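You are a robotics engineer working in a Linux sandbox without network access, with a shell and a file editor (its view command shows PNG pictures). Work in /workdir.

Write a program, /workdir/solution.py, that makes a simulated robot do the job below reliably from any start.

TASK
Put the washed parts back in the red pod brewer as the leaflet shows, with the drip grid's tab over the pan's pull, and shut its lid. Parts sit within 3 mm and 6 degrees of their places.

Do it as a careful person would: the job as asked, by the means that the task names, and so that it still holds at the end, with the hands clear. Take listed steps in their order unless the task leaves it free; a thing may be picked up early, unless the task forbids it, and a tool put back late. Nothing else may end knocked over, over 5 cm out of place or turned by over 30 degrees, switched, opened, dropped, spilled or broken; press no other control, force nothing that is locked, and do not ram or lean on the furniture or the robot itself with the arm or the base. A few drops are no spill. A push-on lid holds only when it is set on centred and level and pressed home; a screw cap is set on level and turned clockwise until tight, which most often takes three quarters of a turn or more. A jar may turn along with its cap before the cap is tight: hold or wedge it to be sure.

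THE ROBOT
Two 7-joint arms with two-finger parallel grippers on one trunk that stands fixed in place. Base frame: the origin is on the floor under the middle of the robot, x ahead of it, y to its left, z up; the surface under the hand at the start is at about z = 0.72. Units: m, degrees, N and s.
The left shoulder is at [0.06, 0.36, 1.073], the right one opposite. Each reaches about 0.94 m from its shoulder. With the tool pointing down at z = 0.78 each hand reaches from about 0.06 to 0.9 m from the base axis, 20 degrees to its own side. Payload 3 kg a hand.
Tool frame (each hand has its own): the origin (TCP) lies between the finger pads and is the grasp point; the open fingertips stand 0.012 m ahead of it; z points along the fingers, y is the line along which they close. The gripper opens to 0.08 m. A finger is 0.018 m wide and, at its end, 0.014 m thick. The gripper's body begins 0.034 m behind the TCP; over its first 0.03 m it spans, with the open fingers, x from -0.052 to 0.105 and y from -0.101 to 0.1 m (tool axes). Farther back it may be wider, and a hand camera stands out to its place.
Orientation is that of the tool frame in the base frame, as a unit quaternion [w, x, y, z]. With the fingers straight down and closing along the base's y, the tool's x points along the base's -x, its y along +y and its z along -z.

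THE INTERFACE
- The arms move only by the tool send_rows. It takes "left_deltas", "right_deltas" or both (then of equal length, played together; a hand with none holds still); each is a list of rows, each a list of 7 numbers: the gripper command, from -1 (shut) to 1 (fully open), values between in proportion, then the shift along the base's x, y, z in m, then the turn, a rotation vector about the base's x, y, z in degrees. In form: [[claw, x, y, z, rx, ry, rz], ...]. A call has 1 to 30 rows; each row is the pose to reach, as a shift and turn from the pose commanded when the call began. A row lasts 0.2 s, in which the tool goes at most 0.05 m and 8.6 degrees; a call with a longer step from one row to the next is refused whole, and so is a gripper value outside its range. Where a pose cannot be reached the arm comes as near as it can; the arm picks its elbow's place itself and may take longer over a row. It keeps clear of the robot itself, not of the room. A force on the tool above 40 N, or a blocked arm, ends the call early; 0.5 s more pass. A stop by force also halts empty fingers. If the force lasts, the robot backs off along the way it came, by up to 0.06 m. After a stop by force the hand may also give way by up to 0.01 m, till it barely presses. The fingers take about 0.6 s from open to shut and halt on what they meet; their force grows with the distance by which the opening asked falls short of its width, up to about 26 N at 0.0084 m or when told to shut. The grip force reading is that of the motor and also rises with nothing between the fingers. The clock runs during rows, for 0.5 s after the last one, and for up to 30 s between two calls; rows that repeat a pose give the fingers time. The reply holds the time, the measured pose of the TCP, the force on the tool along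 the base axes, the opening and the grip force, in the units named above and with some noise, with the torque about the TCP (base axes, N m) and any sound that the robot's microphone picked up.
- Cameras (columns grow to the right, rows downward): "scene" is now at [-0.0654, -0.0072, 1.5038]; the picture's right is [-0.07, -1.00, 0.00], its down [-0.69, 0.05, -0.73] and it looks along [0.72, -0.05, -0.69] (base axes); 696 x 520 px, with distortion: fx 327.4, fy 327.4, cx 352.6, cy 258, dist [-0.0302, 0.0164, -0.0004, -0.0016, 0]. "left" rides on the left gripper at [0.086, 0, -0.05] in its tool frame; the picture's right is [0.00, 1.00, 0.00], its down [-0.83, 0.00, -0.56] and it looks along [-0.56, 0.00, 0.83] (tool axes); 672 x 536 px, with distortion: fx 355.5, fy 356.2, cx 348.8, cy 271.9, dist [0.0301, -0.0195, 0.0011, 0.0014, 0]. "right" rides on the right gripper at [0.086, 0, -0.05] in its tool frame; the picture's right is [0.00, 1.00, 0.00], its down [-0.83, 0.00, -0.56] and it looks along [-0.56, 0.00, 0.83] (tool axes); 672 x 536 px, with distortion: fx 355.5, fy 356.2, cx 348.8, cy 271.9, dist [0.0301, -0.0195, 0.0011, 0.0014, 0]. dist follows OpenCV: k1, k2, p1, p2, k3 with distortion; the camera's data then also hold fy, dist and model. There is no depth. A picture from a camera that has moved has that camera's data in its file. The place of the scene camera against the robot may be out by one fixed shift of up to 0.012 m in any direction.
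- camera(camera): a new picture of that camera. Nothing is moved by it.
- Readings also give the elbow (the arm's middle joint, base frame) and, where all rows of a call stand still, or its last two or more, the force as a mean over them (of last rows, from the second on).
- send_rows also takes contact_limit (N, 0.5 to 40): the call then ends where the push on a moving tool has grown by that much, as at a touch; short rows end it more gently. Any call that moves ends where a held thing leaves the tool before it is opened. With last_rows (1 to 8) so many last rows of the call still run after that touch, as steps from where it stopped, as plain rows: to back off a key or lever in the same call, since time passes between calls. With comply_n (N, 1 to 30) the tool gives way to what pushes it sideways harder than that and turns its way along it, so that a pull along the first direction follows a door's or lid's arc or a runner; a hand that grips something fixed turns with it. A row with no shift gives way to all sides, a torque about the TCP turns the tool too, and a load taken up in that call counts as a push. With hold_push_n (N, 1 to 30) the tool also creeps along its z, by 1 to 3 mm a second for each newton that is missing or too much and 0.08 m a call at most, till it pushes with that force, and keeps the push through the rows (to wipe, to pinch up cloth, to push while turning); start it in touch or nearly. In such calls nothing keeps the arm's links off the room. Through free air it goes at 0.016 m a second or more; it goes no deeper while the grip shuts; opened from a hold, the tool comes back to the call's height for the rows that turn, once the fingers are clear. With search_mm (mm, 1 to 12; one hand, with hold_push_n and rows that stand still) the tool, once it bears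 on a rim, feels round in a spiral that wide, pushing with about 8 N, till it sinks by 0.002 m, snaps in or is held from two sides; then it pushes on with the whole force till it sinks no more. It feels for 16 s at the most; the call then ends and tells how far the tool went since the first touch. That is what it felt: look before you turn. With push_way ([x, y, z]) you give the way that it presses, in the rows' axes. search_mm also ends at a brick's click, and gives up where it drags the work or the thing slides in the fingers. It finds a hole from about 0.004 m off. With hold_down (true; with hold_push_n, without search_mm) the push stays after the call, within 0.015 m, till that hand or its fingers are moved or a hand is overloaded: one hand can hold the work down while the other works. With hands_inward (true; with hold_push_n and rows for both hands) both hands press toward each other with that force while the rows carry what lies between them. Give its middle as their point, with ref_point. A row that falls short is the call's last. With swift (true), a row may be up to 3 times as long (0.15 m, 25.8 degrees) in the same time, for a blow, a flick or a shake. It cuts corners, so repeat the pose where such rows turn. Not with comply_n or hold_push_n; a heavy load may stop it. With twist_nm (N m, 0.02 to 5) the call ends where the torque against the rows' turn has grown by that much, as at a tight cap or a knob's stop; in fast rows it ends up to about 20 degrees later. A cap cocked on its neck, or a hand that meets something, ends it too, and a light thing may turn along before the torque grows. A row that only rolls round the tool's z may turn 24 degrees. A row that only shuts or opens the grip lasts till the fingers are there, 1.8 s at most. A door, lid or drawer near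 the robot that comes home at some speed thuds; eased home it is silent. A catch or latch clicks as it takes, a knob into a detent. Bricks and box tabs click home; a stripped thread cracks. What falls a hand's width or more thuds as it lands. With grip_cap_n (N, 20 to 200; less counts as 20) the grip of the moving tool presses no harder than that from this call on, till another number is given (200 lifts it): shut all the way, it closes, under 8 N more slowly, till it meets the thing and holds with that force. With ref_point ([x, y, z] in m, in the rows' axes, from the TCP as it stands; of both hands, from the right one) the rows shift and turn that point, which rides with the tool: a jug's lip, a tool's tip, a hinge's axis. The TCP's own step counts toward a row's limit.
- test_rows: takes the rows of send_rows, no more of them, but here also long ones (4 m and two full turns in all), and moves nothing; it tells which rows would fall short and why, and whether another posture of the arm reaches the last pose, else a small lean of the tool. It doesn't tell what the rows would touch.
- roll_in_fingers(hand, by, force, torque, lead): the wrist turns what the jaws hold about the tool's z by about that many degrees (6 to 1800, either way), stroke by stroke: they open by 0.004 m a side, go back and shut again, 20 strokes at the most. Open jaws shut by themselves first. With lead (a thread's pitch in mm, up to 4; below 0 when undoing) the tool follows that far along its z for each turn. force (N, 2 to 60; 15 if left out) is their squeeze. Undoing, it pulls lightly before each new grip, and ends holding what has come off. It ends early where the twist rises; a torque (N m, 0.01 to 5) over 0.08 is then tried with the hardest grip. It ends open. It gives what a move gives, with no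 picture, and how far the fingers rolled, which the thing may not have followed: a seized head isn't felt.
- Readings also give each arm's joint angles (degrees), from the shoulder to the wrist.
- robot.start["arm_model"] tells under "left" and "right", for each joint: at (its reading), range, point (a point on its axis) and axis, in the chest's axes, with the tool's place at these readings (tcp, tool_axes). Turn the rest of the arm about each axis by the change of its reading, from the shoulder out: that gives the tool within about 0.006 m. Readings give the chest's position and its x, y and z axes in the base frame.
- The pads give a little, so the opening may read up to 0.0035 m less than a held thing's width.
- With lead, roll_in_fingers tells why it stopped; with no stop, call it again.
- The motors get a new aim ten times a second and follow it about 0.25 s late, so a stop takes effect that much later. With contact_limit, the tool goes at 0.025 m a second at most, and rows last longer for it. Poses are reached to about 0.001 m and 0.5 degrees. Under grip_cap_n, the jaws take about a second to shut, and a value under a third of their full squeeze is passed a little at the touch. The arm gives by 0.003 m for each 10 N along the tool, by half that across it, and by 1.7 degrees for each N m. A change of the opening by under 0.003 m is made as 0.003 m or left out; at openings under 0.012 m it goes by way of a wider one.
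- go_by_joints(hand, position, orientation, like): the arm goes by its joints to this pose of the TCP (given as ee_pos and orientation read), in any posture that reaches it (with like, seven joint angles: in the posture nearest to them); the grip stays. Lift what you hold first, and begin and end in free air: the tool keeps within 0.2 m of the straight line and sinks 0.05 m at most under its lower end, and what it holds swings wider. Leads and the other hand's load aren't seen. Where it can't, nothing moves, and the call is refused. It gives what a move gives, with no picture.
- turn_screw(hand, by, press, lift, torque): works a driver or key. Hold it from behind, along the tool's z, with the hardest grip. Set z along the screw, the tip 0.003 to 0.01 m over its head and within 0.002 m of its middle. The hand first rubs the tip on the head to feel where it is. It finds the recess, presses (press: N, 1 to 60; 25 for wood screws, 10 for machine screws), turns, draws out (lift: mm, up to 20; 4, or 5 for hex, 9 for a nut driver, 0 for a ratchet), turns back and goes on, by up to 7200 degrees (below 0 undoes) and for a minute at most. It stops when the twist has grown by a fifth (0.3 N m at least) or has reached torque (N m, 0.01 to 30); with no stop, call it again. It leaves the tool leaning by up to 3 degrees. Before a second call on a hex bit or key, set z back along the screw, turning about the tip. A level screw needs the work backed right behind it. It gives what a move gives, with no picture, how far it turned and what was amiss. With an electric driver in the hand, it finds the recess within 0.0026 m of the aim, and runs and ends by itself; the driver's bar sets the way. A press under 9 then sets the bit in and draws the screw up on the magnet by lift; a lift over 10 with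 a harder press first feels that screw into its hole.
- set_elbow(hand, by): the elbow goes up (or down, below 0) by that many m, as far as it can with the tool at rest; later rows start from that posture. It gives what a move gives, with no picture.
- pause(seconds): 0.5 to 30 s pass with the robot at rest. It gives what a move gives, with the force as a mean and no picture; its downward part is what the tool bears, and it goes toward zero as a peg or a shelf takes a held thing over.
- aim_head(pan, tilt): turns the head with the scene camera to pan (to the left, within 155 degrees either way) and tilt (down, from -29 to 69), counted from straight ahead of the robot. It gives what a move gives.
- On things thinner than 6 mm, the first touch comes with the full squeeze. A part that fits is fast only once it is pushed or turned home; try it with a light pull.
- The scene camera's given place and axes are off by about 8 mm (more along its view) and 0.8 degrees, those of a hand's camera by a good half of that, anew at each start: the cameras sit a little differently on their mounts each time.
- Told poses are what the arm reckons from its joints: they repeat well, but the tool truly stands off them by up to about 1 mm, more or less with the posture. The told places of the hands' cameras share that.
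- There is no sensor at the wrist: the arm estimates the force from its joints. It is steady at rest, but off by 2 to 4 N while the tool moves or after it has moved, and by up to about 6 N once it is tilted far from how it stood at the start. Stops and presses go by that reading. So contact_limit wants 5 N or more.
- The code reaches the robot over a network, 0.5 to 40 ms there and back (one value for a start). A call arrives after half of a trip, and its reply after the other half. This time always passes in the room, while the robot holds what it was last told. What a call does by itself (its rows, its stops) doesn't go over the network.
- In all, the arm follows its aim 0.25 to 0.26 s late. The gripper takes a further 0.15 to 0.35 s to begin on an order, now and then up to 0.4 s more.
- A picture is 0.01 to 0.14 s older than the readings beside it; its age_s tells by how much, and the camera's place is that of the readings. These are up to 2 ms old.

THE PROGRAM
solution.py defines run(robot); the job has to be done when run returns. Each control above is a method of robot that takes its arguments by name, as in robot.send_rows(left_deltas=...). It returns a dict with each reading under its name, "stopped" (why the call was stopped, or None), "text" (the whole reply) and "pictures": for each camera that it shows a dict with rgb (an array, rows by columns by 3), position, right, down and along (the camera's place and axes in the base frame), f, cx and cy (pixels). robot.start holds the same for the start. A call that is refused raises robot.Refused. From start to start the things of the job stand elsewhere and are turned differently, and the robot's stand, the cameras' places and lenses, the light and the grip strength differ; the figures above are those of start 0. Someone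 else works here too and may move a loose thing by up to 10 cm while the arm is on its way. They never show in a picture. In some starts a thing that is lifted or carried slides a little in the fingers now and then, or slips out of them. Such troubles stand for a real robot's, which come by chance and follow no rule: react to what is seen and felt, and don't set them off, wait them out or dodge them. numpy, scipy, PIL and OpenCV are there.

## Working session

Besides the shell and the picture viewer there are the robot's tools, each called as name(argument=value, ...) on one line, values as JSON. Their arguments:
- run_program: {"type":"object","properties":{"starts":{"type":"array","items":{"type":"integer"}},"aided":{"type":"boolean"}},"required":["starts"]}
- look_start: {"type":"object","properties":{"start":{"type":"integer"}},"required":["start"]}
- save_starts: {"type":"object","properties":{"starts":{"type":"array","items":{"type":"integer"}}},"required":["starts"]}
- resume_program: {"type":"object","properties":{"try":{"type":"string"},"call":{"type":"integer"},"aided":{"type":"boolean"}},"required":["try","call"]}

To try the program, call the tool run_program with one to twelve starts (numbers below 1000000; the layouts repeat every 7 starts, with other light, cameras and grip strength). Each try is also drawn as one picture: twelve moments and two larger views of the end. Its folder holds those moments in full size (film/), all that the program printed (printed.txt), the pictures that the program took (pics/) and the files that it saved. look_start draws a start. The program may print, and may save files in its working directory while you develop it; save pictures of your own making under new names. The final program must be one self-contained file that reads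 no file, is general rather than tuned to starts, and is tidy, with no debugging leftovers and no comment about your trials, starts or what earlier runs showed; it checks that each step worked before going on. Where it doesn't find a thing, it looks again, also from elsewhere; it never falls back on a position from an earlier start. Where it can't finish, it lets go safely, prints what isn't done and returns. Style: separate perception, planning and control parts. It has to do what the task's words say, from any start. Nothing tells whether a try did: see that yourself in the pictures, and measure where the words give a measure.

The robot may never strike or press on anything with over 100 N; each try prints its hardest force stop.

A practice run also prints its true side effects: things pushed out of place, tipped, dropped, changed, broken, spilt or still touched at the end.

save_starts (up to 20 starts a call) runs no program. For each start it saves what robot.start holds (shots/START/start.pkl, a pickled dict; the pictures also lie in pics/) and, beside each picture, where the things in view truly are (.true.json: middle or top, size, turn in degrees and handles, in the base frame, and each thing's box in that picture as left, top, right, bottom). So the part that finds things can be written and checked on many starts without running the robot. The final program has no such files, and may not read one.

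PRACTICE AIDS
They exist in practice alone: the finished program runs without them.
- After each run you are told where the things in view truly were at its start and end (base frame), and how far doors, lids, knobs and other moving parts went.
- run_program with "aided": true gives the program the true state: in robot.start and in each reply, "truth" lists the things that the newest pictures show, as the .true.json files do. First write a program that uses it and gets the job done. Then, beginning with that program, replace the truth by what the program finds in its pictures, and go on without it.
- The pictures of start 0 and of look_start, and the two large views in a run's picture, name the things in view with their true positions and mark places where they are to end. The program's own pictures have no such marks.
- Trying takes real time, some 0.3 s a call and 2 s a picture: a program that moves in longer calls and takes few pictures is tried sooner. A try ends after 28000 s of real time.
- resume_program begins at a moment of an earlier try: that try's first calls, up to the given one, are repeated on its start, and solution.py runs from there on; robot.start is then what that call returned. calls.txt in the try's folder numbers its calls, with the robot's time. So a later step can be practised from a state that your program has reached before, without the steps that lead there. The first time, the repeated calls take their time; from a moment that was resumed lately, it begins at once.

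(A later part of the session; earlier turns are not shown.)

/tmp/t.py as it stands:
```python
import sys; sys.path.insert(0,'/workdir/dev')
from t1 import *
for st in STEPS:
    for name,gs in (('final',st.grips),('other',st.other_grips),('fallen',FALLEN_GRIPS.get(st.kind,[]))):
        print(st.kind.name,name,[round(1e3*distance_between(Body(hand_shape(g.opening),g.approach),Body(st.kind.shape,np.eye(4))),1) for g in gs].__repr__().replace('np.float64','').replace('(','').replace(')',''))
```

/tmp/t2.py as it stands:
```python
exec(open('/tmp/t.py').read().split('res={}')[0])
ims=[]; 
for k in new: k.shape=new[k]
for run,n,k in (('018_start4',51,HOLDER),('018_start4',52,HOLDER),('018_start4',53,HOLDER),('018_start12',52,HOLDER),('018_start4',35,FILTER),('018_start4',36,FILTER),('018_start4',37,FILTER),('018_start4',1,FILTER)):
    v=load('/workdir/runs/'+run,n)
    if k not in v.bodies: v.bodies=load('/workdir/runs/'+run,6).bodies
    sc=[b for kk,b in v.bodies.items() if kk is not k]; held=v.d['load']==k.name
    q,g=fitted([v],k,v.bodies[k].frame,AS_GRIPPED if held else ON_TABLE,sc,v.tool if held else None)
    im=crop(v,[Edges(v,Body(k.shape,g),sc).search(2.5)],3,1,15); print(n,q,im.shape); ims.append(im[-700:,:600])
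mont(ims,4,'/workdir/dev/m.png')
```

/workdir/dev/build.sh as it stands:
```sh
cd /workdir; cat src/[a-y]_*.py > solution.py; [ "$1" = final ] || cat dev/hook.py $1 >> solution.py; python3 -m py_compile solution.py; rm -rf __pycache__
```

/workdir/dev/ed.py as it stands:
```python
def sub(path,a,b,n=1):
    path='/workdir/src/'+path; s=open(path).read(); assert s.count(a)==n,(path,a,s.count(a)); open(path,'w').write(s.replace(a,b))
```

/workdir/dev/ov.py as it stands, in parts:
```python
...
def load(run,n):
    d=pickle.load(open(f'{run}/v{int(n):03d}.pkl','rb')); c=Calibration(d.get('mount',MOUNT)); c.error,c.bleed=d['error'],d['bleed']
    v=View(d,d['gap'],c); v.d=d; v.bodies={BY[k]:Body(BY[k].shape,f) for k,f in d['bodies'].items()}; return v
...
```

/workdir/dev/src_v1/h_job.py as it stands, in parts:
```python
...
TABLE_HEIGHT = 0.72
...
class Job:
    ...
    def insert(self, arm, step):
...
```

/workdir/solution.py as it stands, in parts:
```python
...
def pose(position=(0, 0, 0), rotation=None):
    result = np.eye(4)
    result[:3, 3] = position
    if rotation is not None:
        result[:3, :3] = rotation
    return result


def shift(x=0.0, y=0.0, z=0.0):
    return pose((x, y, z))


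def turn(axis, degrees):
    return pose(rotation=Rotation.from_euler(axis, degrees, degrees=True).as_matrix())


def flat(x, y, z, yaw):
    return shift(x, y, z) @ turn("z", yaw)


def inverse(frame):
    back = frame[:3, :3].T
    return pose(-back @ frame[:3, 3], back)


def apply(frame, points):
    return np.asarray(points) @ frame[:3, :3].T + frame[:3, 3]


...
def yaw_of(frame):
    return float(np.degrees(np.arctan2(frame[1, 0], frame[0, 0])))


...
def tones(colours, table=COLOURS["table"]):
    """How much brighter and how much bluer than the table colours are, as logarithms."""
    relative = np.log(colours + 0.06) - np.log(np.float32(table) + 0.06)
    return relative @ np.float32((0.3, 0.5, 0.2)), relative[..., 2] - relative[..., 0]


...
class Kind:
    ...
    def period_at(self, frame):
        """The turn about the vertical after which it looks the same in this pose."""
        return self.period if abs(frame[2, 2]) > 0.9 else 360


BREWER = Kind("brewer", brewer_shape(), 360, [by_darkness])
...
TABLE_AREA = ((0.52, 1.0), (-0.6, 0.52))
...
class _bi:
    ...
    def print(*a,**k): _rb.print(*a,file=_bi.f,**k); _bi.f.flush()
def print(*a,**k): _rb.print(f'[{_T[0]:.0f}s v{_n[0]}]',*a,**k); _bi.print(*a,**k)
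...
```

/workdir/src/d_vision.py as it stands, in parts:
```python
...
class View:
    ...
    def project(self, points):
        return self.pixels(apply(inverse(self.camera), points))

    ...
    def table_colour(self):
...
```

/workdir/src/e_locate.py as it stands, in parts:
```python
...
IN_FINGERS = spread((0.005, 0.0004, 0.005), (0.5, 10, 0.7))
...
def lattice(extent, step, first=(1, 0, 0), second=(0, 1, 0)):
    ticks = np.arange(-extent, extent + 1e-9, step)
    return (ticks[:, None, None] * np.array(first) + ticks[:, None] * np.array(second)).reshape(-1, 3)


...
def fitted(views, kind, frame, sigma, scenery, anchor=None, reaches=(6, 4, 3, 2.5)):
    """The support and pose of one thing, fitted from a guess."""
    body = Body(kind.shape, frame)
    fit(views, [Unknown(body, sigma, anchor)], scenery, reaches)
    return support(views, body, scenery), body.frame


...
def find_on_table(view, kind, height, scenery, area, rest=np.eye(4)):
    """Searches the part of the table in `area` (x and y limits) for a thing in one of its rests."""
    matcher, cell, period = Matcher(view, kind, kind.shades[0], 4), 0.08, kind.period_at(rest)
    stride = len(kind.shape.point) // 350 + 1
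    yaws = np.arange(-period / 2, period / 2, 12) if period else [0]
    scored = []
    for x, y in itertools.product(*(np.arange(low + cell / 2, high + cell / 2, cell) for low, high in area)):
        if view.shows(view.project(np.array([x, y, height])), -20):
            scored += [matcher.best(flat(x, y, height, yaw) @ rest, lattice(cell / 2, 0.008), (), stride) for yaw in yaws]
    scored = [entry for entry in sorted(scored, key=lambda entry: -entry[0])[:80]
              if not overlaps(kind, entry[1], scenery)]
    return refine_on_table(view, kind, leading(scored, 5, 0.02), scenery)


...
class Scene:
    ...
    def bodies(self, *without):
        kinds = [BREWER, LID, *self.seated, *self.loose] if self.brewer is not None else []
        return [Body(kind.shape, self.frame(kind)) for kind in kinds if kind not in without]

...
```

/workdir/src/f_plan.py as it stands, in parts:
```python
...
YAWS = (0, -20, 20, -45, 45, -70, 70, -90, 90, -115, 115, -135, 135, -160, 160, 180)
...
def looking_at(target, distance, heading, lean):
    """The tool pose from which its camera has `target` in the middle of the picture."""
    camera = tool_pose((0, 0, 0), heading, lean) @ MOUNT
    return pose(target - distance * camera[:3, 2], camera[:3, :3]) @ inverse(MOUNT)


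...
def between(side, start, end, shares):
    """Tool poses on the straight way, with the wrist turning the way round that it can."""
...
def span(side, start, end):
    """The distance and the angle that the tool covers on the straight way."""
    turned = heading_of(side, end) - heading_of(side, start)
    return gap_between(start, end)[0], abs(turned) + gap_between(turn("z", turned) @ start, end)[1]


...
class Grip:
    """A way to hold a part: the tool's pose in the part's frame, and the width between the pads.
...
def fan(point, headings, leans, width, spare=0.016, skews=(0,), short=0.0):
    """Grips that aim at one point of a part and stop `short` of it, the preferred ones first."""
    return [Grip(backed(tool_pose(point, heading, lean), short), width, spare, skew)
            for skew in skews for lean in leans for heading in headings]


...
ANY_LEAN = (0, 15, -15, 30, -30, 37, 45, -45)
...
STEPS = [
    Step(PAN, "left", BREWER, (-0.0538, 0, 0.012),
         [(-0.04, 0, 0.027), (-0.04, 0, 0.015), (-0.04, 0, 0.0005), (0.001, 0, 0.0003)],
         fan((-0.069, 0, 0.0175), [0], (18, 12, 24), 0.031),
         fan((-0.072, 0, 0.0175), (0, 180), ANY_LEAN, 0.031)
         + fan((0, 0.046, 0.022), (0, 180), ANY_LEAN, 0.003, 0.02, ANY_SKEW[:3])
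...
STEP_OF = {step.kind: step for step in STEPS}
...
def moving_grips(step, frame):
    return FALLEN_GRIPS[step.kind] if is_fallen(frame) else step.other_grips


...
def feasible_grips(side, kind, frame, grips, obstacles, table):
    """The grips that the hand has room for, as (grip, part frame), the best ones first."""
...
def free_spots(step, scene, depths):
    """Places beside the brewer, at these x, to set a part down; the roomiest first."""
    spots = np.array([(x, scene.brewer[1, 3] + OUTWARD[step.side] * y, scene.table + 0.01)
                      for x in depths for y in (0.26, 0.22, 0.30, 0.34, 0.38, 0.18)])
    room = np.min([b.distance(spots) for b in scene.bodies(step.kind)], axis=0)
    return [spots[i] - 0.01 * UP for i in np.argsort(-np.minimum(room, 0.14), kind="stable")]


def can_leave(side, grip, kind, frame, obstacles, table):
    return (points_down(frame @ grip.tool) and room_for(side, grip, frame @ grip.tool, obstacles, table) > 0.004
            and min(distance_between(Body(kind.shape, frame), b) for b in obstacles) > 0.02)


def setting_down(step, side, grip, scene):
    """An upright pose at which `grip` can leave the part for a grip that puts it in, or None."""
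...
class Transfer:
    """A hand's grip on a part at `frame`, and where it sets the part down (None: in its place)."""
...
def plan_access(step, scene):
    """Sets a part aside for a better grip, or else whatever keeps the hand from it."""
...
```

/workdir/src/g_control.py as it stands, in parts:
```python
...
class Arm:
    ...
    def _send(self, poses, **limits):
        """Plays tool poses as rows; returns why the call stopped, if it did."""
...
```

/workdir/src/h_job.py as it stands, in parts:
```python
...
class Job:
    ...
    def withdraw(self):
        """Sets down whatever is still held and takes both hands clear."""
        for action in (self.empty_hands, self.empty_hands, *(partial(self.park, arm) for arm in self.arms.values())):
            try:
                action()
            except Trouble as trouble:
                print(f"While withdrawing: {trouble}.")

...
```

```bash
cd /workdir && head -c 29000 src/h_job.py
```

```text
# ======================================================================================
# The job
# ======================================================================================

CROSSING = 0.19
PARKING = (0.67, 0.44, 1.03, -20, 0)
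LOOKOUTS = ((0.58, 0.26, 1.09, 0, -8), (0.60, 0.40, 1.06, -15, 0), (0.70, 0.26, 1.10, -45, -5), (0.52, 0.10, 1.12, 0, -14))
NUDGES = [(0, 0), (0, 0)] + [(r * np.cos(a), r * np.sin(a)) for r, first in ((0.0012, 0), (0.002, np.pi / 4))
                             for a in first + np.array([0, 2, 1, 3]) * np.pi / 2]
ATTEMPTS = 14


def lookout(side, x, y, z, heading, lean):
    return tool_pose((x, y * OUTWARD[side], z), heading * OUTWARD[side], lean)


class Job:
    def __init__(self, robot):
        self.arms = {side: Arm(robot, side) for side in OUTWARD}
        self.scene = Scene()
        self.surveyed = set()
        self.has_drawn_brewer = False

    # Getting about

    def other(self, arm):
        return next(other for other in self.arms.values() if other is not arm)

    def space(self, arm):
        load = Body(arm.load.kind.shape, arm.load.hold) if arm.load else None
        return Space(arm.side, arm.gap, [*self.scene.bodies(), self.other(arm).hand()], self.scene.table, load)

    def travel(self, arm, goal):
        """An empty hand crosses the table above the tallest part, wherever that may be by now."""
        space = self.space(arm)
        if space.clearance(arm.tool) < 0.002:
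            ways_out = [backed(arm.tool, 0.025), shift(z=0.025) @ arm.tool, shift(x=-0.025, z=0.005) @ arm.tool]
            arm.move(max(ways_out, key=space.clearance), 0.4)
        low = arm.load or np.linalg.norm((goal - arm.tool)[:2, 3]) < 0.04
        way = space.route(arm.tool, goal, 0.0 if low else self.scene.table + CROSSING)
        if way is None:
            raise Trouble(f"the {arm.side} arm has no free way")
        for waypoint in way:
            arm.move(waypoint, 0.7 if arm.load else 1.0)

    def park(self, arm, post=None):
        parking = lookout(arm.side, *PARKING)
        if arm.is_wound_up():
            try:
                self.travel(arm, parking)
            except Trouble:
                arm.move(shift(z=max(self.scene.table + 0.4 - arm.tool[2, 3], 0)) @ arm.tool)
            arm.unwind(shift(z=max(arm.tool[2, 3] - parking[2, 3], 0)) @ parking)
        post = parking if post is None else post
        if gap_between(arm.tool, post)[0] > 0.01:
            self.travel(arm, post)

    def take_turn(self, side, post=None):
        """Returns this side's arm, with the other one parked or at `post`."""
        arm = self.arms[side]
        if arm.is_wound_up() or (post is not None and arm.tool[1, 3] * OUTWARD[side] < 0 and arm.tool[2, 3] > 0.9):
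            self.park(arm)
        self.park(self.other(arm), post)
        return arm

    # Finding things

    def survey(self, side, attempt):
        """Finds the brewer, calibrates the hand's camera on it from several sides, and spots the parts."""
        scene = self.scene
        for arm in self.arms.values():
            if not self.surveyed and arm.tool[2, 3] < LOOKOUTS[0][2] - 0.005:
                arm.move(shift(z=LOOKOUTS[0][2] - arm.tool[2, 3]) @ arm.tool)
        arm = self.take_turn(side)
        arm.set_opening(0.08)
        self.travel(arm, lookout(side, *LOOKOUTS[attempt % len(LOOKOUTS)]))
        views = [arm.look()]
        if (attempt or not self.surveyed) and not scene.guess_brewer(views[0]):
            raise Trouble("the brewer is not to be seen")
        for distance, heading, lean in ((0.33, -80, 8), (0.30, -45, 28), (0.33, 0, 12), (0.40, -25, -8)):
            self.travel(arm, vantage(side, scene, (0, 0, 0.11), distance, heading * OUTWARD[side], lean))
            views.append(arm.look())
        if not scene.calibrate(views, arm.calibration):
            arm.calibration = Calibration(arm.calibration.mount)
            raise Trouble("the pictures of the brewer do not agree")
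        self.surveyed.add(side)
        for step in STEPS:
            if step.side == side:
                scene.spot(views[0], step.kind, (TABLE_AREA[0], sorted((0.0, 0.52 * OUTWARD[side]))))
        return True

    def check_brewer(self):
        """Measures the brewer afresh with a free hand's camera, in case it has been shifted."""
        arm = min(self.arms.values(), key=lambda arm: (bool(arm.load), arm.tool[2, 3]))
        other = self.other(arm)
        if not other.load:
            self.park(other)
        for place in LOOKOUTS[:3]:
            self.travel(arm, lookout(arm.side, *place))
            if self.scene.track_brewer(arm.look(), [other.hand()]):
                return
        raise Trouble("the brewer is nowhere to be seen")

    def search(self, step):
        """Looks for a part, on the table and in its place, from one lookout after the other."""
        for side in sorted(OUTWARD, key=lambda name: name != step.side):
            arm = self.take_turn(side)
            arm.set_opening(0.08)
            for place in LOOKOUTS:
                self.travel(arm, lookout(side, *place))
                view = arm.look()
                self.scene.review(view, step.kind)
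                if self.scene.locate(view, step):
                    return True
        return False

    def sight(self, arm, kind, tolerance):
        """Measures the part that the hand is about to take; returns the view if it is where it was."""
        before, view = self.scene.loose[kind], arm.look()
        self.scene.review(view, kind)
        if not self.scene.follow(view, kind):
            del self.scene.loose[kind]
            raise Moved(f"the {kind.name} is no longer where it was")
        distance, angle = gap_between(before, self.scene.loose[kind])
        if distance > tolerance or angle > 6:
            raise Moved(f"the {kind.name} has been moved")
        return view

    def measure(self, arm):
        """Measures the held part against the brewer in a new picture; returns the part's pose."""
        load, scene = arm.load, self.scene
        held, scenery = Body(load.kind.shape, arm.tool @ load.hold), []
        if STEP_OF[load.kind].thin:
            view, scenery = self.other(arm).look(), [arm.hand()]
            scene.tie_to_brewer(view, [held, *scenery])
        else:
            view = arm.look()
            scene.tie_brewer_to(view, [held])
        load.measure(view, arm.tool, scene.bodies() + scenery)
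        return arm.tool @ load.hold

    # Handling parts

    def pick(self, arm, transfer):
        scene, kind, grip = self.scene, transfer.kind, transfer.grip
        scene.loose[kind] = transfer.frame
        above = backed(transfer.tool, STAND_OFF)
        self.travel(arm, shift(z=max(scene.table + CROSSING - above[2, 3], 0.03)) @ above)
        arm.set_opening(grip.opening)
        views = [self.sight(arm, kind, 0.01)]
        self.travel(arm, backed(scene.loose[kind] @ grip.approach, STAND_OFF))
        views.append(self.sight(arm, kind, 0.005))
        frame = scene.loose[kind]
        _, frame = fitted(views, kind, frame, ON_TABLE, scene.bodies(kind), pose(frame[:3, 3]), (4, 2.5))
        tool = frame @ grip.approach
        arm.move(backed(tool, 0.028))
        if arm.feel(tool):
            arm.move(backed(tool, STAND_OFF), 0.5)
            raise Moved(f"the fingers met something at the {kind.name}")
        if not arm.grasp(grip.width):
            arm.set_opening(grip.opening)
            arm.move(backed(tool, STAND_OFF), 0.5)
            raise Moved(f"the fingers missed the {kind.name}")
        del scene.loose[kind]
        miss = inverse(arm.tool) @ tool
        arm.load = Load(kind, grip, shift(y=-miss[1, 3]) @ miss @ inverse(grip.tool), frame)
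        arm.move(shift(z=0.02) @ arm.tool, 0.5)

    def let_go(self, arm):
        load, arm.load = arm.load, None
        arm.set_opening(load.grip.opening - 0.003)
        arm.move(backed(arm.tool, STAND_OFF), 0.5)

    def set_down(self, arm, frame):
        kind = arm.load.kind
        self.travel(arm, shift(z=HOVER) @ frame @ inverse(arm.load.hold))
        if not STEP_OF[kind].thin:
            self.measure(arm)
            arm.move(shift(z=HOVER) @ frame @ inverse(arm.load.hold), 0.5)
        if not arm.feel(shift(z=0.01) @ frame @ inverse(arm.load.hold)):
            arm.feel(shift(z=-0.0005) @ frame @ inverse(arm.load.hold))
        self.scene.loose[kind] = frame
        self.let_go(arm)

    def empty_hands(self):
        for arm in [arm for arm in self.arms.values() if arm.load]:
            load = arm.load
            for hold in (load.hold, inverse(load.grip.tool)):
                load.hold = hold
                stop = setting_down(STEP_OF[load.kind], arm.side, Grip(inverse(hold), load.grip.width, 0.016), self.scene)
                if stop is not None:
                    break
            self.set_down(arm, load.origin if stop is None else stop)

    def draw_brewer(self, goal):
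        """Pulls the brewer a little nearer by one of its rails."""
        arm, scene = self.take_turn("right"), self.scene
        arm.set_opening(RAIL.opening)
        self.travel(arm, backed(scene.brewer @ RAIL.tool, STAND_OFF))
        scene.tie_brewer_to(arm.look())
        try:
            arm.move(backed(scene.brewer @ RAIL.tool, 0.028))
            if arm.feel(scene.brewer @ RAIL.tool) or not arm.grasp(RAIL.width):
                raise Trouble("the fingers missed the brewer's rail")
            self.has_drawn_brewer = True
            arm.feel(goal @ RAIL.tool, 30)
            scene.brewer = goal
        finally:
            arm.set_opening(RAIL.opening)
            arm.move(backed(arm.tool, STAND_OFF), 0.5)
        self.check_brewer()

    def line_up(self, arm, step, offset):
        """Brings the held part to an offset from its place, by sight."""
        for _ in range(4):
            frame = self.measure(arm)
            goal = self.scene.place(step) @ offset
            error = to_twist(inverse(goal) @ frame)
            askew = np.degrees(np.linalg.norm(error[3:] if step.kind.period else error[3:5])) > 0.5
            if not askew and np.linalg.norm(error[:2]) < 0.0007 and abs(error[2]) < 0.002:
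                return
            self.check_hold(arm, step)
            before = arm.tool
            if arm.feel(goal @ inverse(arm.load.hold) if askew else pose(goal[:3, 3] - frame[:3, 3]) @ before, 10):
                arm.move(before, 0.3)
                raise Trouble(f"the {step.kind.name} met something on its way in")

    def check_hold(self, arm, step):
        """Makes sure that the hand still fits to the brewer, as the part now sits in the fingers."""
        space = Space(arm.side, arm.gap, self.scene.bodies(), self.scene.table)
        place = shift(z=0.002) @ self.scene.place(step)
        if min(space.clearance(place @ offset @ inverse(arm.load.hold)) for offset in step.way[1:]) < 0.0003:
            raise Trouble(f"the {step.kind.name} has turned too far in the fingers")

    def put_in(self, arm, step):
        scene = self.scene
        self.check_hold(arm, step)
        self.travel(arm, scene.place(step) @ step.way[0] @ inverse(arm.load.hold))
        for nudge in NUDGES:
            way = [shift(*nudge) @ offset for offset in step.way[1:]]
            self.line_up(arm, step, way[0])
            trail = []
            for offset in way[1:]:
                trail.append(arm.tool)
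                met = arm.feel(scene.place(step) @ offset @ inverse(arm.load.hold))
                frame = self.measure(arm)
                if met and gap_between(frame, scene.place(step) @ offset)[0] > 0.0025:
                    break
            if step.is_home(scene, frame, step.snug + 0.0015):
                scene.seated[step.kind] = inverse(scene.brewer) @ scene.place(step)
                return self.let_go(arm)
            for waypoint in reversed(trail):
                arm.move(waypoint, 0.3)
        raise Trouble(f"the {step.kind.name} does not go in")

    def tamp(self, arm, step):
        """Pushes a part home with the fingertips."""
        tips, edge = step.grips[0].tool[:3, :3], np.array([0.009, 0, 0.012])
        tool = self.scene.place(step) @ pose(step.top - tips @ edge, tips)
        arm.set_opening(step.apart)
        arm.move(shift(z=step.snug + 0.008) @ tool)
        arm.feel(shift(z=-0.0045) @ tool)
        touching = arm.tool[2, 3] - tool[2, 3] > -0.0035
        for force in (12, 22, 30) if touching else ():
            arm.press(-UP, force)
            if arm.tool[2, 3] - tool[2, 3] < 0.0007:
                break
        arm.move(shift(z=0.022) @ arm.tool, 0.5)
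        arm.move(backed(arm.tool, 0.03))
        arm.set_opening(0.06)

    def confirm(self, arm, step):
        """Measures a part that has been let go in its place."""
        kind, scene = step.kind, self.scene
        views, scenery = [arm.look()], scene.bodies(kind)
        scene.tie_brewer_to(views[0])
        if step.thin:
            views.append(self.other(arm).look())
            scene.tie_to_brewer(views[1], [arm.hand()])
        quality, frame = fitted(views, kind, scene.place(step), ANYHOW, scenery)
        if quality > 0.45 and step.is_home(scene, frame, 0.0025):
            scene.seated[kind] = inverse(scene.brewer) @ fitted(views, kind, scene.place(step), IN_PLACE, scenery)[1]
            return True
        del scene.seated[kind]
        raise Trouble(f"the {kind.name} does not sit right")

    def fit_part(self, step, attempt):
        """One move toward having a step done; returns whether it is."""
        scene = self.scene
        nearer = None if scene.seated or self.has_drawn_brewer else plan_drawing(scene)
        if nearer is not None:
            self.draw_brewer(nearer)
        post = side_view(scene) if step.thin else None
        for other in STEPS:
            if other.kind not in (*scene.loose, *scene.seated) and not self.search(other) and other is step:
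                raise Hopeless(f"the {step.kind.name} is nowhere to be seen")
        if step.kind in scene.seated:
            arm = self.take_turn(step.side, post)
            self.travel(arm, backed(scene.place(step) @ step.grips[0].tool, STAND_OFF))
        else:
            transfer = plan_transfer(step, scene, attempt // 3)
            if transfer is None:
                del scene.loose[step.kind]
                raise Moved(f"no hand can get at the {step.kind.name}")
            arm = self.take_turn(transfer.side, post if transfer.stop is None else None)
            self.pick(arm, transfer)
            if transfer.stop is not None:
                self.set_down(arm, transfer.stop)
                return False
            self.put_in(arm, step)
        if step.top:
            self.tamp(arm, step)
        return self.confirm(arm, step)

    # The lid

    def lid_is_shut(self, arm):
        for heading in (-75, -55, -90):
            self.travel(arm, lid_view(self.scene, heading))
            view = arm.look()
            if self.scene.track_brewer(view) and self.scene.read_lid(view):
                return self.scene.lid < 1.5
        raise Trouble("the lid cannot be made out")

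    def shut_lid(self, attempt):
        """Leads the lid down by its handle and presses it home; returns whether it is shut."""
        arm, scene = self.take_turn("left"), self.scene
        arm.set_opening(0.06)
        if self.lid_is_shut(arm):
            return True
        tool = lid_tool(scene, scene.lid)
        self.travel(arm, backed(tool, 0.03))
        try:
            if arm.feel(tool):
                raise Trouble("the fingers met something at the lid")
            if not arm.grasp(HANDLE_WIDTH):
                raise Trouble("the fingers missed the lid's handle")
            for end, pace, limit in ((55, 2.0, 25), (8, 2.0, 25), (-1, 0.4, 8)):
                angles = np.arange(end, scene.lid, pace)[::-1]
                if len(angles) and arm.follow([lid_tool(scene, angle) for angle in angles[-29:]], limit):
                    scene.lid = lid_angle(scene, arm.tool)
                    break
                scene.lid = max(min(end, scene.lid), 0)
            if scene.lid < 8:
                arm.press(-UP, min(15 + 10 * attempt, 30))
        finally:
            arm.set_opening(0.06)
            arm.move(backed(arm.tool, 0.05))
        return self.lid_is_shut(arm)

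    # The whole

    def insist(self, action, *subject):
        """Repeats an action till it reports success, and takes stock after each setback."""
        unsettled = False
        for attempt in range(ATTEMPTS):
            try:
                if unsettled and len(self.surveyed) == len(self.arms):
                    self.check_brewer()
                    self.empty_hands()
                unsettled = False
                if action(*subject, attempt):
                    return
            except Trouble as trouble:
                print(f"Setback: {trouble}.")
                unsettled = not isinstance(trouble, Moved)
        raise Hopeless("too many setbacks")

    def withdraw(self):
        """Sets down whatever is still held and takes both hands clear."""
        for action in (self.empty_hands, self.empty_hands, *(partial(self.park, arm) for arm in self.arms.values())):
            try:
                action()
            except Trouble as trouble:
                print(f"While withdrawing: {trouble}.")

    def run(self):
        try:
            for side in ("right", "left"):
                self.insist(self.survey, side)
            for step in STEPS:
                self.insist(self.fit_part, step)
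            self.insist(self.shut_lid)
            print("All parts are in place and the lid is shut.")
        except Hopeless as reason:
            missing = [f"the {step.kind.name} is not in" for step in STEPS if step.kind not in self.scene.seated]
            print(f"Stopping, since {reason}. Not done: {', '.join(missing + ['the lid is not shut'])}.")
        self.withdraw()


def run(robot):
    Job(robot).run()
```

```bash
cd /workdir && cp -r src dev/src_v5 && bash dev/build.sh final && awk 'length>120{print FILENAME": "FNR": "length": "$0}' src/*.py; python3 - <<'E'
import ast,re
s=open('/workdir/solution.py').read()
t=ast.parse(s)
names=set()
for n in ast.walk(t):
    if isinstance(n,(ast.FunctionDef,ast.ClassDef)): names.add(n.name)
    if isinstance(n,ast.Assign):
        for x in ast.walk(n.targets[0]):
            if isinstance(x,ast.Name) and isinstance(x.ctx,ast.Store): names.add(x.id)
            if isinstance(x,ast.Attribute) and isinstance(x.ctx,ast.Store): names.add(x.attr)
for n in sorted(names):
    if len(re.findall(r'\b'+re.escape(n)+r'\b',s))<2: print('unused',n)
E
grep -n "print\|open(\|pickle\|truth" solution.py; wc solution.py
```

```text
src/d_vision.py: 29: 126:     """A hand camera's told mount, its true pose relative to the told one, and the pixels by which bright bleeds into dark."""
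src/d_vision.py: 73: 121:         points = [(x, y, TABLE_HEIGHT) for x in np.arange(*TABLE_AREA[0], 0.01) for y in np.arange(*TABLE_AREA[1], 0.01)]
src/e_locate.py: 98: 122:         image = cv2.GaussianBlur(shade(*tones(cv2.GaussianBlur(view.rgb, (0, 0), 0.7), view.table_colour())), (0, 0), 0.8)
src/e_locate.py: 166: 128:         turned = [anchor @ turn("z", a) @ inverse(anchor) @ guess for a in (range(-9, 10, 3) if kind.period_at(guess) else [0])]
src/e_locate.py: 182: 122:             scored += [matcher.best(flat(x, y, height, yaw) @ rest, lattice(cell / 2, 0.008), (), stride) for yaw in yaws]
src/e_locate.py: 199: 121:     results += [fitted([view], kind, tool @ turn("y", a) @ likeliest, IN_FINGERS, scenery, tool) for a in (-4, -2, 2, 4)]
src/f_plan.py: 249: 121:          fan((0, 0, 0.146), [0], ANY_LEAN[:5], 0.054) + fan((-0.0504, 0, 0.146), (90, -90), ANY_LEAN[:5], 0.003, 0.024)),
src/f_plan.py: 368: 125:     for spot, rest, yaw in itertools.product(free_spots(step, scene, (0.63, 0.66))[:3], filter(is_fallen, kind.rests), YAWS):
src/f_plan.py: 370: 128:         stops = (Transfer(kind, side, grip, same, stop) for side, grip, same in ways for stop in (lying, lying @ turn("z", 180))
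src/f_plan.py: 410: 128:                 feasible_grips(other.side, other.kind, later.loose[other.kind], [grip], later.bodies(*later.loose), later.table)
src/f_plan.py: 449: 125:         goal = turn("z", heading) @ shift(x=-distance) @ turn("z", -heading) @ middle @ turn("z", yaw) @ pose(-BREWER.middle)
src/f_plan.py: 460: 122:     options = [looking_at(apply(scene.brewer, point), distance, (yaw_of(scene.brewer) + heading) * (1 - s), lean + 25 * s)
src/g_control.py: 91: 128:                 self._send(between(self.side, self.tool, start, [0.015 / max(span(self.side, self.tool, start)[0], 0.015)] * 2))
src/h_job.py: 7: 123: LOOKOUTS = ((0.58, 0.26, 1.09, 0, -8), (0.60, 0.40, 1.06, -15, 0), (0.70, 0.26, 1.10, -45, -5), (0.52, 0.10, 1.12, 0, -14))
src/h_job.py: 190: 122:                 stop = setting_down(STEP_OF[load.kind], arm.side, Grip(inverse(hold), load.grip.width, 0.016), self.scene)
unused __len__
1913:                print(f"Setback: {trouble}.")
1923:                print(f"While withdrawing: {trouble}.")
1932:            print("All parts are in place and the lid is shut.")
1935:            print(f"Stopping, since {reason}. Not done: {', '.join(missing + ['the lid is not shut'])}.")
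 1940 10862 93894 solution.py
```

```bash
cd /workdir && cat dev/ed.py && python3 - <<'E'
import sys; sys.path.insert(0,'dev')
from ed import sub
sub('d_vision.py','''    """A hand camera's told mount, its true pose relative to the told one, and the pixels by which bright bleeds into dark."""
''','''    """A hand camera's told mount, its pose relative to the told one, and how far bright bleeds into dark (pixels)."""
''')
sub('d_vision.py','''        points = [(x, y, TABLE_HEIGHT) for x in np.arange(*TABLE_AREA[0], 0.01) for y in np.arange(*TABLE_AREA[1], 0.01)]
        pixels = self.project(np.array(points))
''','''        ticks = [np.arange(*limits, 0.01) for limits in TABLE_AREA]
        pixels = self.project(np.array(list(itertools.product(*ticks, [TABLE_HEIGHT]))))
''')
sub('e_locate.py','''        image = cv2.GaussianBlur(shade(*tones(cv2.GaussianBlur(view.rgb, (0, 0), 0.7), view.table_colour())), (0, 0), 0.8)
''','''        smooth = cv2.GaussianBlur(view.rgb, (0, 0), 0.7)
        image = cv2.GaussianBlur(shade(*tones(smooth, view.table_colour())), (0, 0), 0.8)
''')
sub('e_locate.py','''        turned = [anchor @ turn("z", a) @ inverse(anchor) @ guess for a in (range(-9, 10, 3) if kind.period_at(guess) else [0])]
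''','''        yaws = range(-9, 10, 3) if kind.period_at(guess) else [0]
        turned = [anchor @ turn("z", yaw) @ inverse(anchor) @ guess for yaw in yaws]
''')
sub('e_locate.py','''    scored = []
    for x, y in itertools.product(*(np.arange(low + cell / 2''','''    shifts, scored = lattice(cell / 2, 0.008), []
    for x, y in itertools.product(*(np.arange(low + cell / 2''')
sub('e_locate.py','@ rest, lattice(cell / 2, 0.008), (), stride)','@ rest, shifts, (), stride)')
sub('e_locate.py','''    results += [fitted([view], kind, tool @ turn("y", a) @ likeliest, IN_FINGERS, scenery, tool) for a in (-4, -2, 2, 4)]
''','''    results += [fitted([view], kind, tool @ turn("y", angle) @ likeliest, IN_FINGERS, scenery, tool)
                for angle in (-4, -2, 2, 4)]
''')
sub('f_plan.py','''         fan((0, 0, 0.146), [0], ANY_LEAN[:5], 0.054) + fan((-0.0504, 0, 0.146), (90, -90), ANY_LEAN[:5], 0.003, 0.024)),
''','''         fan((0, 0, 0.146), [0], ANY_LEAN[:5], 0.054)
         + fan((-0.0504, 0, 0.146), (90, -90), ANY_LEAN[:5], 0.003, 0.024)),
''')
sub('f_plan.py','''    for spot, rest, yaw in itertools.product(free_spots(step, scene, (0.63, 0.66))[:3], filter(is_fallen, kind.rests), YAWS):
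        lying = flat(*spot, yaw) @ rest
        stops = (Transfer(kind, side, grip, same, stop) for side, grip, same in ways for stop in (lying, lying @ turn("z", 180))
                 if can_leave(side, grip, kind, stop, obstacles, scene.table))
''','''    spots = free_spots(step, scene, (0.63, 0.66))[:3]
    for spot, rest, yaw in itertools.product(spots, filter(is_fallen, kind.rests), YAWS):
        lying = flat(*spot, yaw) @ rest
        stops = (Transfer(kind, side, grip, same, stop) for side, grip, same in ways
                 for stop in (lying, lying @ turn("z", 180))
                 if can_leave(side, grip, kind, stop, obstacles, scene.table))
''')
sub('f_plan.py','''    for other in STEPS:
        if other.kind in later.loose and not any(
                feasible_grips(other.side, other.kind, later.loose[other.kind], [grip], later.bodies(*later.loose), later.table)
                for grip in other.grips + moving_grips(other, later.loose[other.kind])):
            return plan_access(other, scene)
''','''    obstacles = later.bodies(*later.loose)
    for other in [other for other in STEPS if other.kind in later.loose]:
        frame = later.loose[other.kind]
        if not any(feasible_grips(other.side, other.kind, frame, [grip], obstacles, later.table)
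                   for grip in other.grips + moving_grips(other, frame)):
            return plan_access(other, scene)
''')
sub('f_plan.py','''        goal = turn("z", heading) @ shift(x=-distance) @ turn("z", -heading) @ middle @ turn("z", yaw) @ pose(-BREWER.middle)
''','''        pull = turn("z", heading) @ shift(x=-distance) @ turn("z", -heading)
        goal = pull @ middle @ turn("z", yaw) @ pose(-BREWER.middle)
''')
sub('f_plan.py','''    options = [looking_at(apply(scene.brewer, point), distance, (yaw_of(scene.brewer) + heading) * (1 - s), lean + 25 * s)
               for s in np.linspace(0, 1, 11)]
''','''    target, heading = apply(scene.brewer, point), yaw_of(scene.brewer) + heading
    options = [looking_at(target, distance, heading * (1 - s), lean + 25 * s) for s in np.linspace(0, 1, 11)]
''')
sub('g_control.py','''                self._send(between(self.side, self.tool, start, [0.015 / max(span(self.side, self.tool, start)[0], 0.015)] * 2))
''','''                share = 0.015 / max(span(self.side, self.tool, start)[0], 0.015)
                self._send(between(self.side, self.tool, start, [share, share]))
''')
sub('h_job.py','''LOOKOUTS = ((0.58, 0.26, 1.09, 0, -8), (0.60, 0.40, 1.06, -15, 0), (0.70, 0.26, 1.10, -45, -5), (0.52, 0.10, 1.12, 0, -14))
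''','''LOOKOUTS = ((0.58, 0.26, 1.09, 0, -8), (0.60, 0.40, 1.06, -15, 0),
            (0.70, 0.26, 1.10, -45, -5), (0.52, 0.10, 1.12, 0, -14))
''')
sub('h_job.py','''                stop = setting_down(STEP_OF[load.kind], arm.side, Grip(inverse(hold), load.grip.width, 0.016), self.scene)
''','''                grip = Grip(inverse(hold), load.grip.width, 0.016)
                stop = setting_down(STEP_OF[load.kind], arm.side, grip, self.scene)
''')
sub('h_job.py','''Not done: {', '.join(missing + ['the lid is not shut'])}.")
        self.withdraw()
''','''Not done: {', '.join(missing + ['the lid is not shut'])}.")
        finally:
            self.withdraw()
''')
E
bash dev/build.sh final; awk 'length>120{print FILENAME": "FNR": "length}' solution.py; diff -r src dev/src_v5 | wc -l; sed -n 285,297p src/f_plan.py; python3 -c "import solution" && rm -rf __pycache__; grep -c "hook\|truth" solution.py
```

```text
def sub(path,a,b,n=1):
    path='/workdir/src/'+path; s=open(path).read(); assert s.count(a)==n,(path,a,s.count(a)); open(path,'w').write(s.replace(a,b))
95

def equivalents(kind, frame):
    """The frames that describe the same part in the same place."""
    return [frame @ turn("z", a) for a in np.arange(0, 360, kind.period or 15)]


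def room_for(side, grip, tool, obstacles, table):
    """The clearance of the open hand on its way to a grip at `tool`."""
    space = Space(side, grip.opening, obstacles, table)
    room = np.inf
    for distance in (0, STAND_OFF, STAND_OFF / 2):
        room = min(room, space.clearance(backed(tool, distance)) if room > 0 else room)
    return room
0
```

```bash
cd /workdir && cat dev/t2.py | head -40; timeout 500 python3 dev/t2.py 2>&1 | tail -30; rm -rf __pycache__
```

```text
import sys; sys.path.insert(0,'/workdir/dev')
from t1 import *
import time
def show(r): return r and (r.kind.name,r.side,r.grip.width,r.grip.skew,round(heading_of(r.side,r.tool)),round(180-tilt_of(r.tool)),None if r.stop is None else (r.stop[:3,3].round(3),round(yaw_of(r.stop))))
S=scene_of(load('/workdir/runs/017_start4',46)); t=time.time()
print(show(plan_transfer(STEP_OF[COVER],S)),time.time()-t)
for n in range(7):
    T=true_frames(json.load(open(glob.glob(f'/workdir/shots/{n}/pics/*scene.true.json')[0])))
    for f in glob.glob(f'/workdir/shots/{n}/pics/*.true.json'): T.update(true_frames(json.load(open(f))))
    S=Scene(); S.brewer=T.pop(BREWER); S.loose=T; print('layout',n)
    for st in STEPS:
        for i in range(4):
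            t=time.time(); r=plan_transfer(st,S); print('  ',show(r),'%.1f'%(time.time()-t))
            if r is None or r.stop is None: break
            S.loose[r.kind]=r.stop
        del S.loose[st.kind]; S.seated[st.kind]=inverse(S.brewer)@S.place(st)
   ('drip pan', 'left', 0.031, 0, -14, 18, None) 0.5
   ('drip grid', 'left', 0.032, 0, 5, 28, None) 0.5
   ('water tank', 'right', 0.003, 0, 109, 15, None) 0.6
   ('water filter', 'right', 0.02, 0, 39, 15, None) 0.9
   ('tank cover', 'right', 0.047, 0, 5, 0, (array([ 0.7 , -0.35,  0.72]), 0)) 1.4
   ('tank cover', 'right', 0.047, 0, 90, 18, None) 0.3
   ('pod holder', 'left', 0.051, 0, -11, 15, None) 0.4
layout 4
   ('drip pan', 'left', 0.031, 0, -1, 18, None) 0.6
   ('drip grid', 'left', 0.032, 0, 25, 28, None) 0.5
   ('water tank', 'right', 0.003, 0, 100, 15, None) 1.4
   ('water filter', 'right', 0.02, 0, 51, 15, None) 1.7
   ('tank cover', 'right', 0.011, -48, 39, 37, (array([ 0.71, -0.3 ,  0.72]), 0)) 1.2
   ('tank cover', 'right', 0.047, 0, 90, 18, None) 0.3
   ('pod holder', 'left', 0.051, 0, -46, 15, None) 0.4
layout 5
   ('drip pan', 'left', 0.031, 0, -14, 18, None) 0.5
   ('drip grid', 'left', 0.005, 0, -73, 15, (array([0.69, 0.29, 0.72]), 0)) 1.6
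   ('drip grid', 'left', 0.032, 0, 0, 28, None) 0.5
   ('water tank', 'right', 0.003, 0, 98, 15, None) 0.4
   ('water filter', 'right', 0.02, 0, 44, 15, None) 0.8
   ('tank cover', 'right', 0.047, 0, -26, 18, None) 0.2
   ('pod holder', 'left', 0.051, 0, -18, 15, None) 0.4
layout 6
   ('drip pan', 'left', 0.031, 0, 5, 18, None) 0.4
   ('drip grid', 'left', 0.032, 0, -4, 28, None) 0.4
   ('water tank', 'right', 0.003, 0, 97, 15, None) 0.4
   ('water filter', 'right', 0.02, 0, 40, 15, None) 0.7
   ('tank cover', 'right', 0.047, 0, -10, 30, None) 0.2
   ('pod holder', 'left', 0.051, 0, -45, 15, None) 0.4
```

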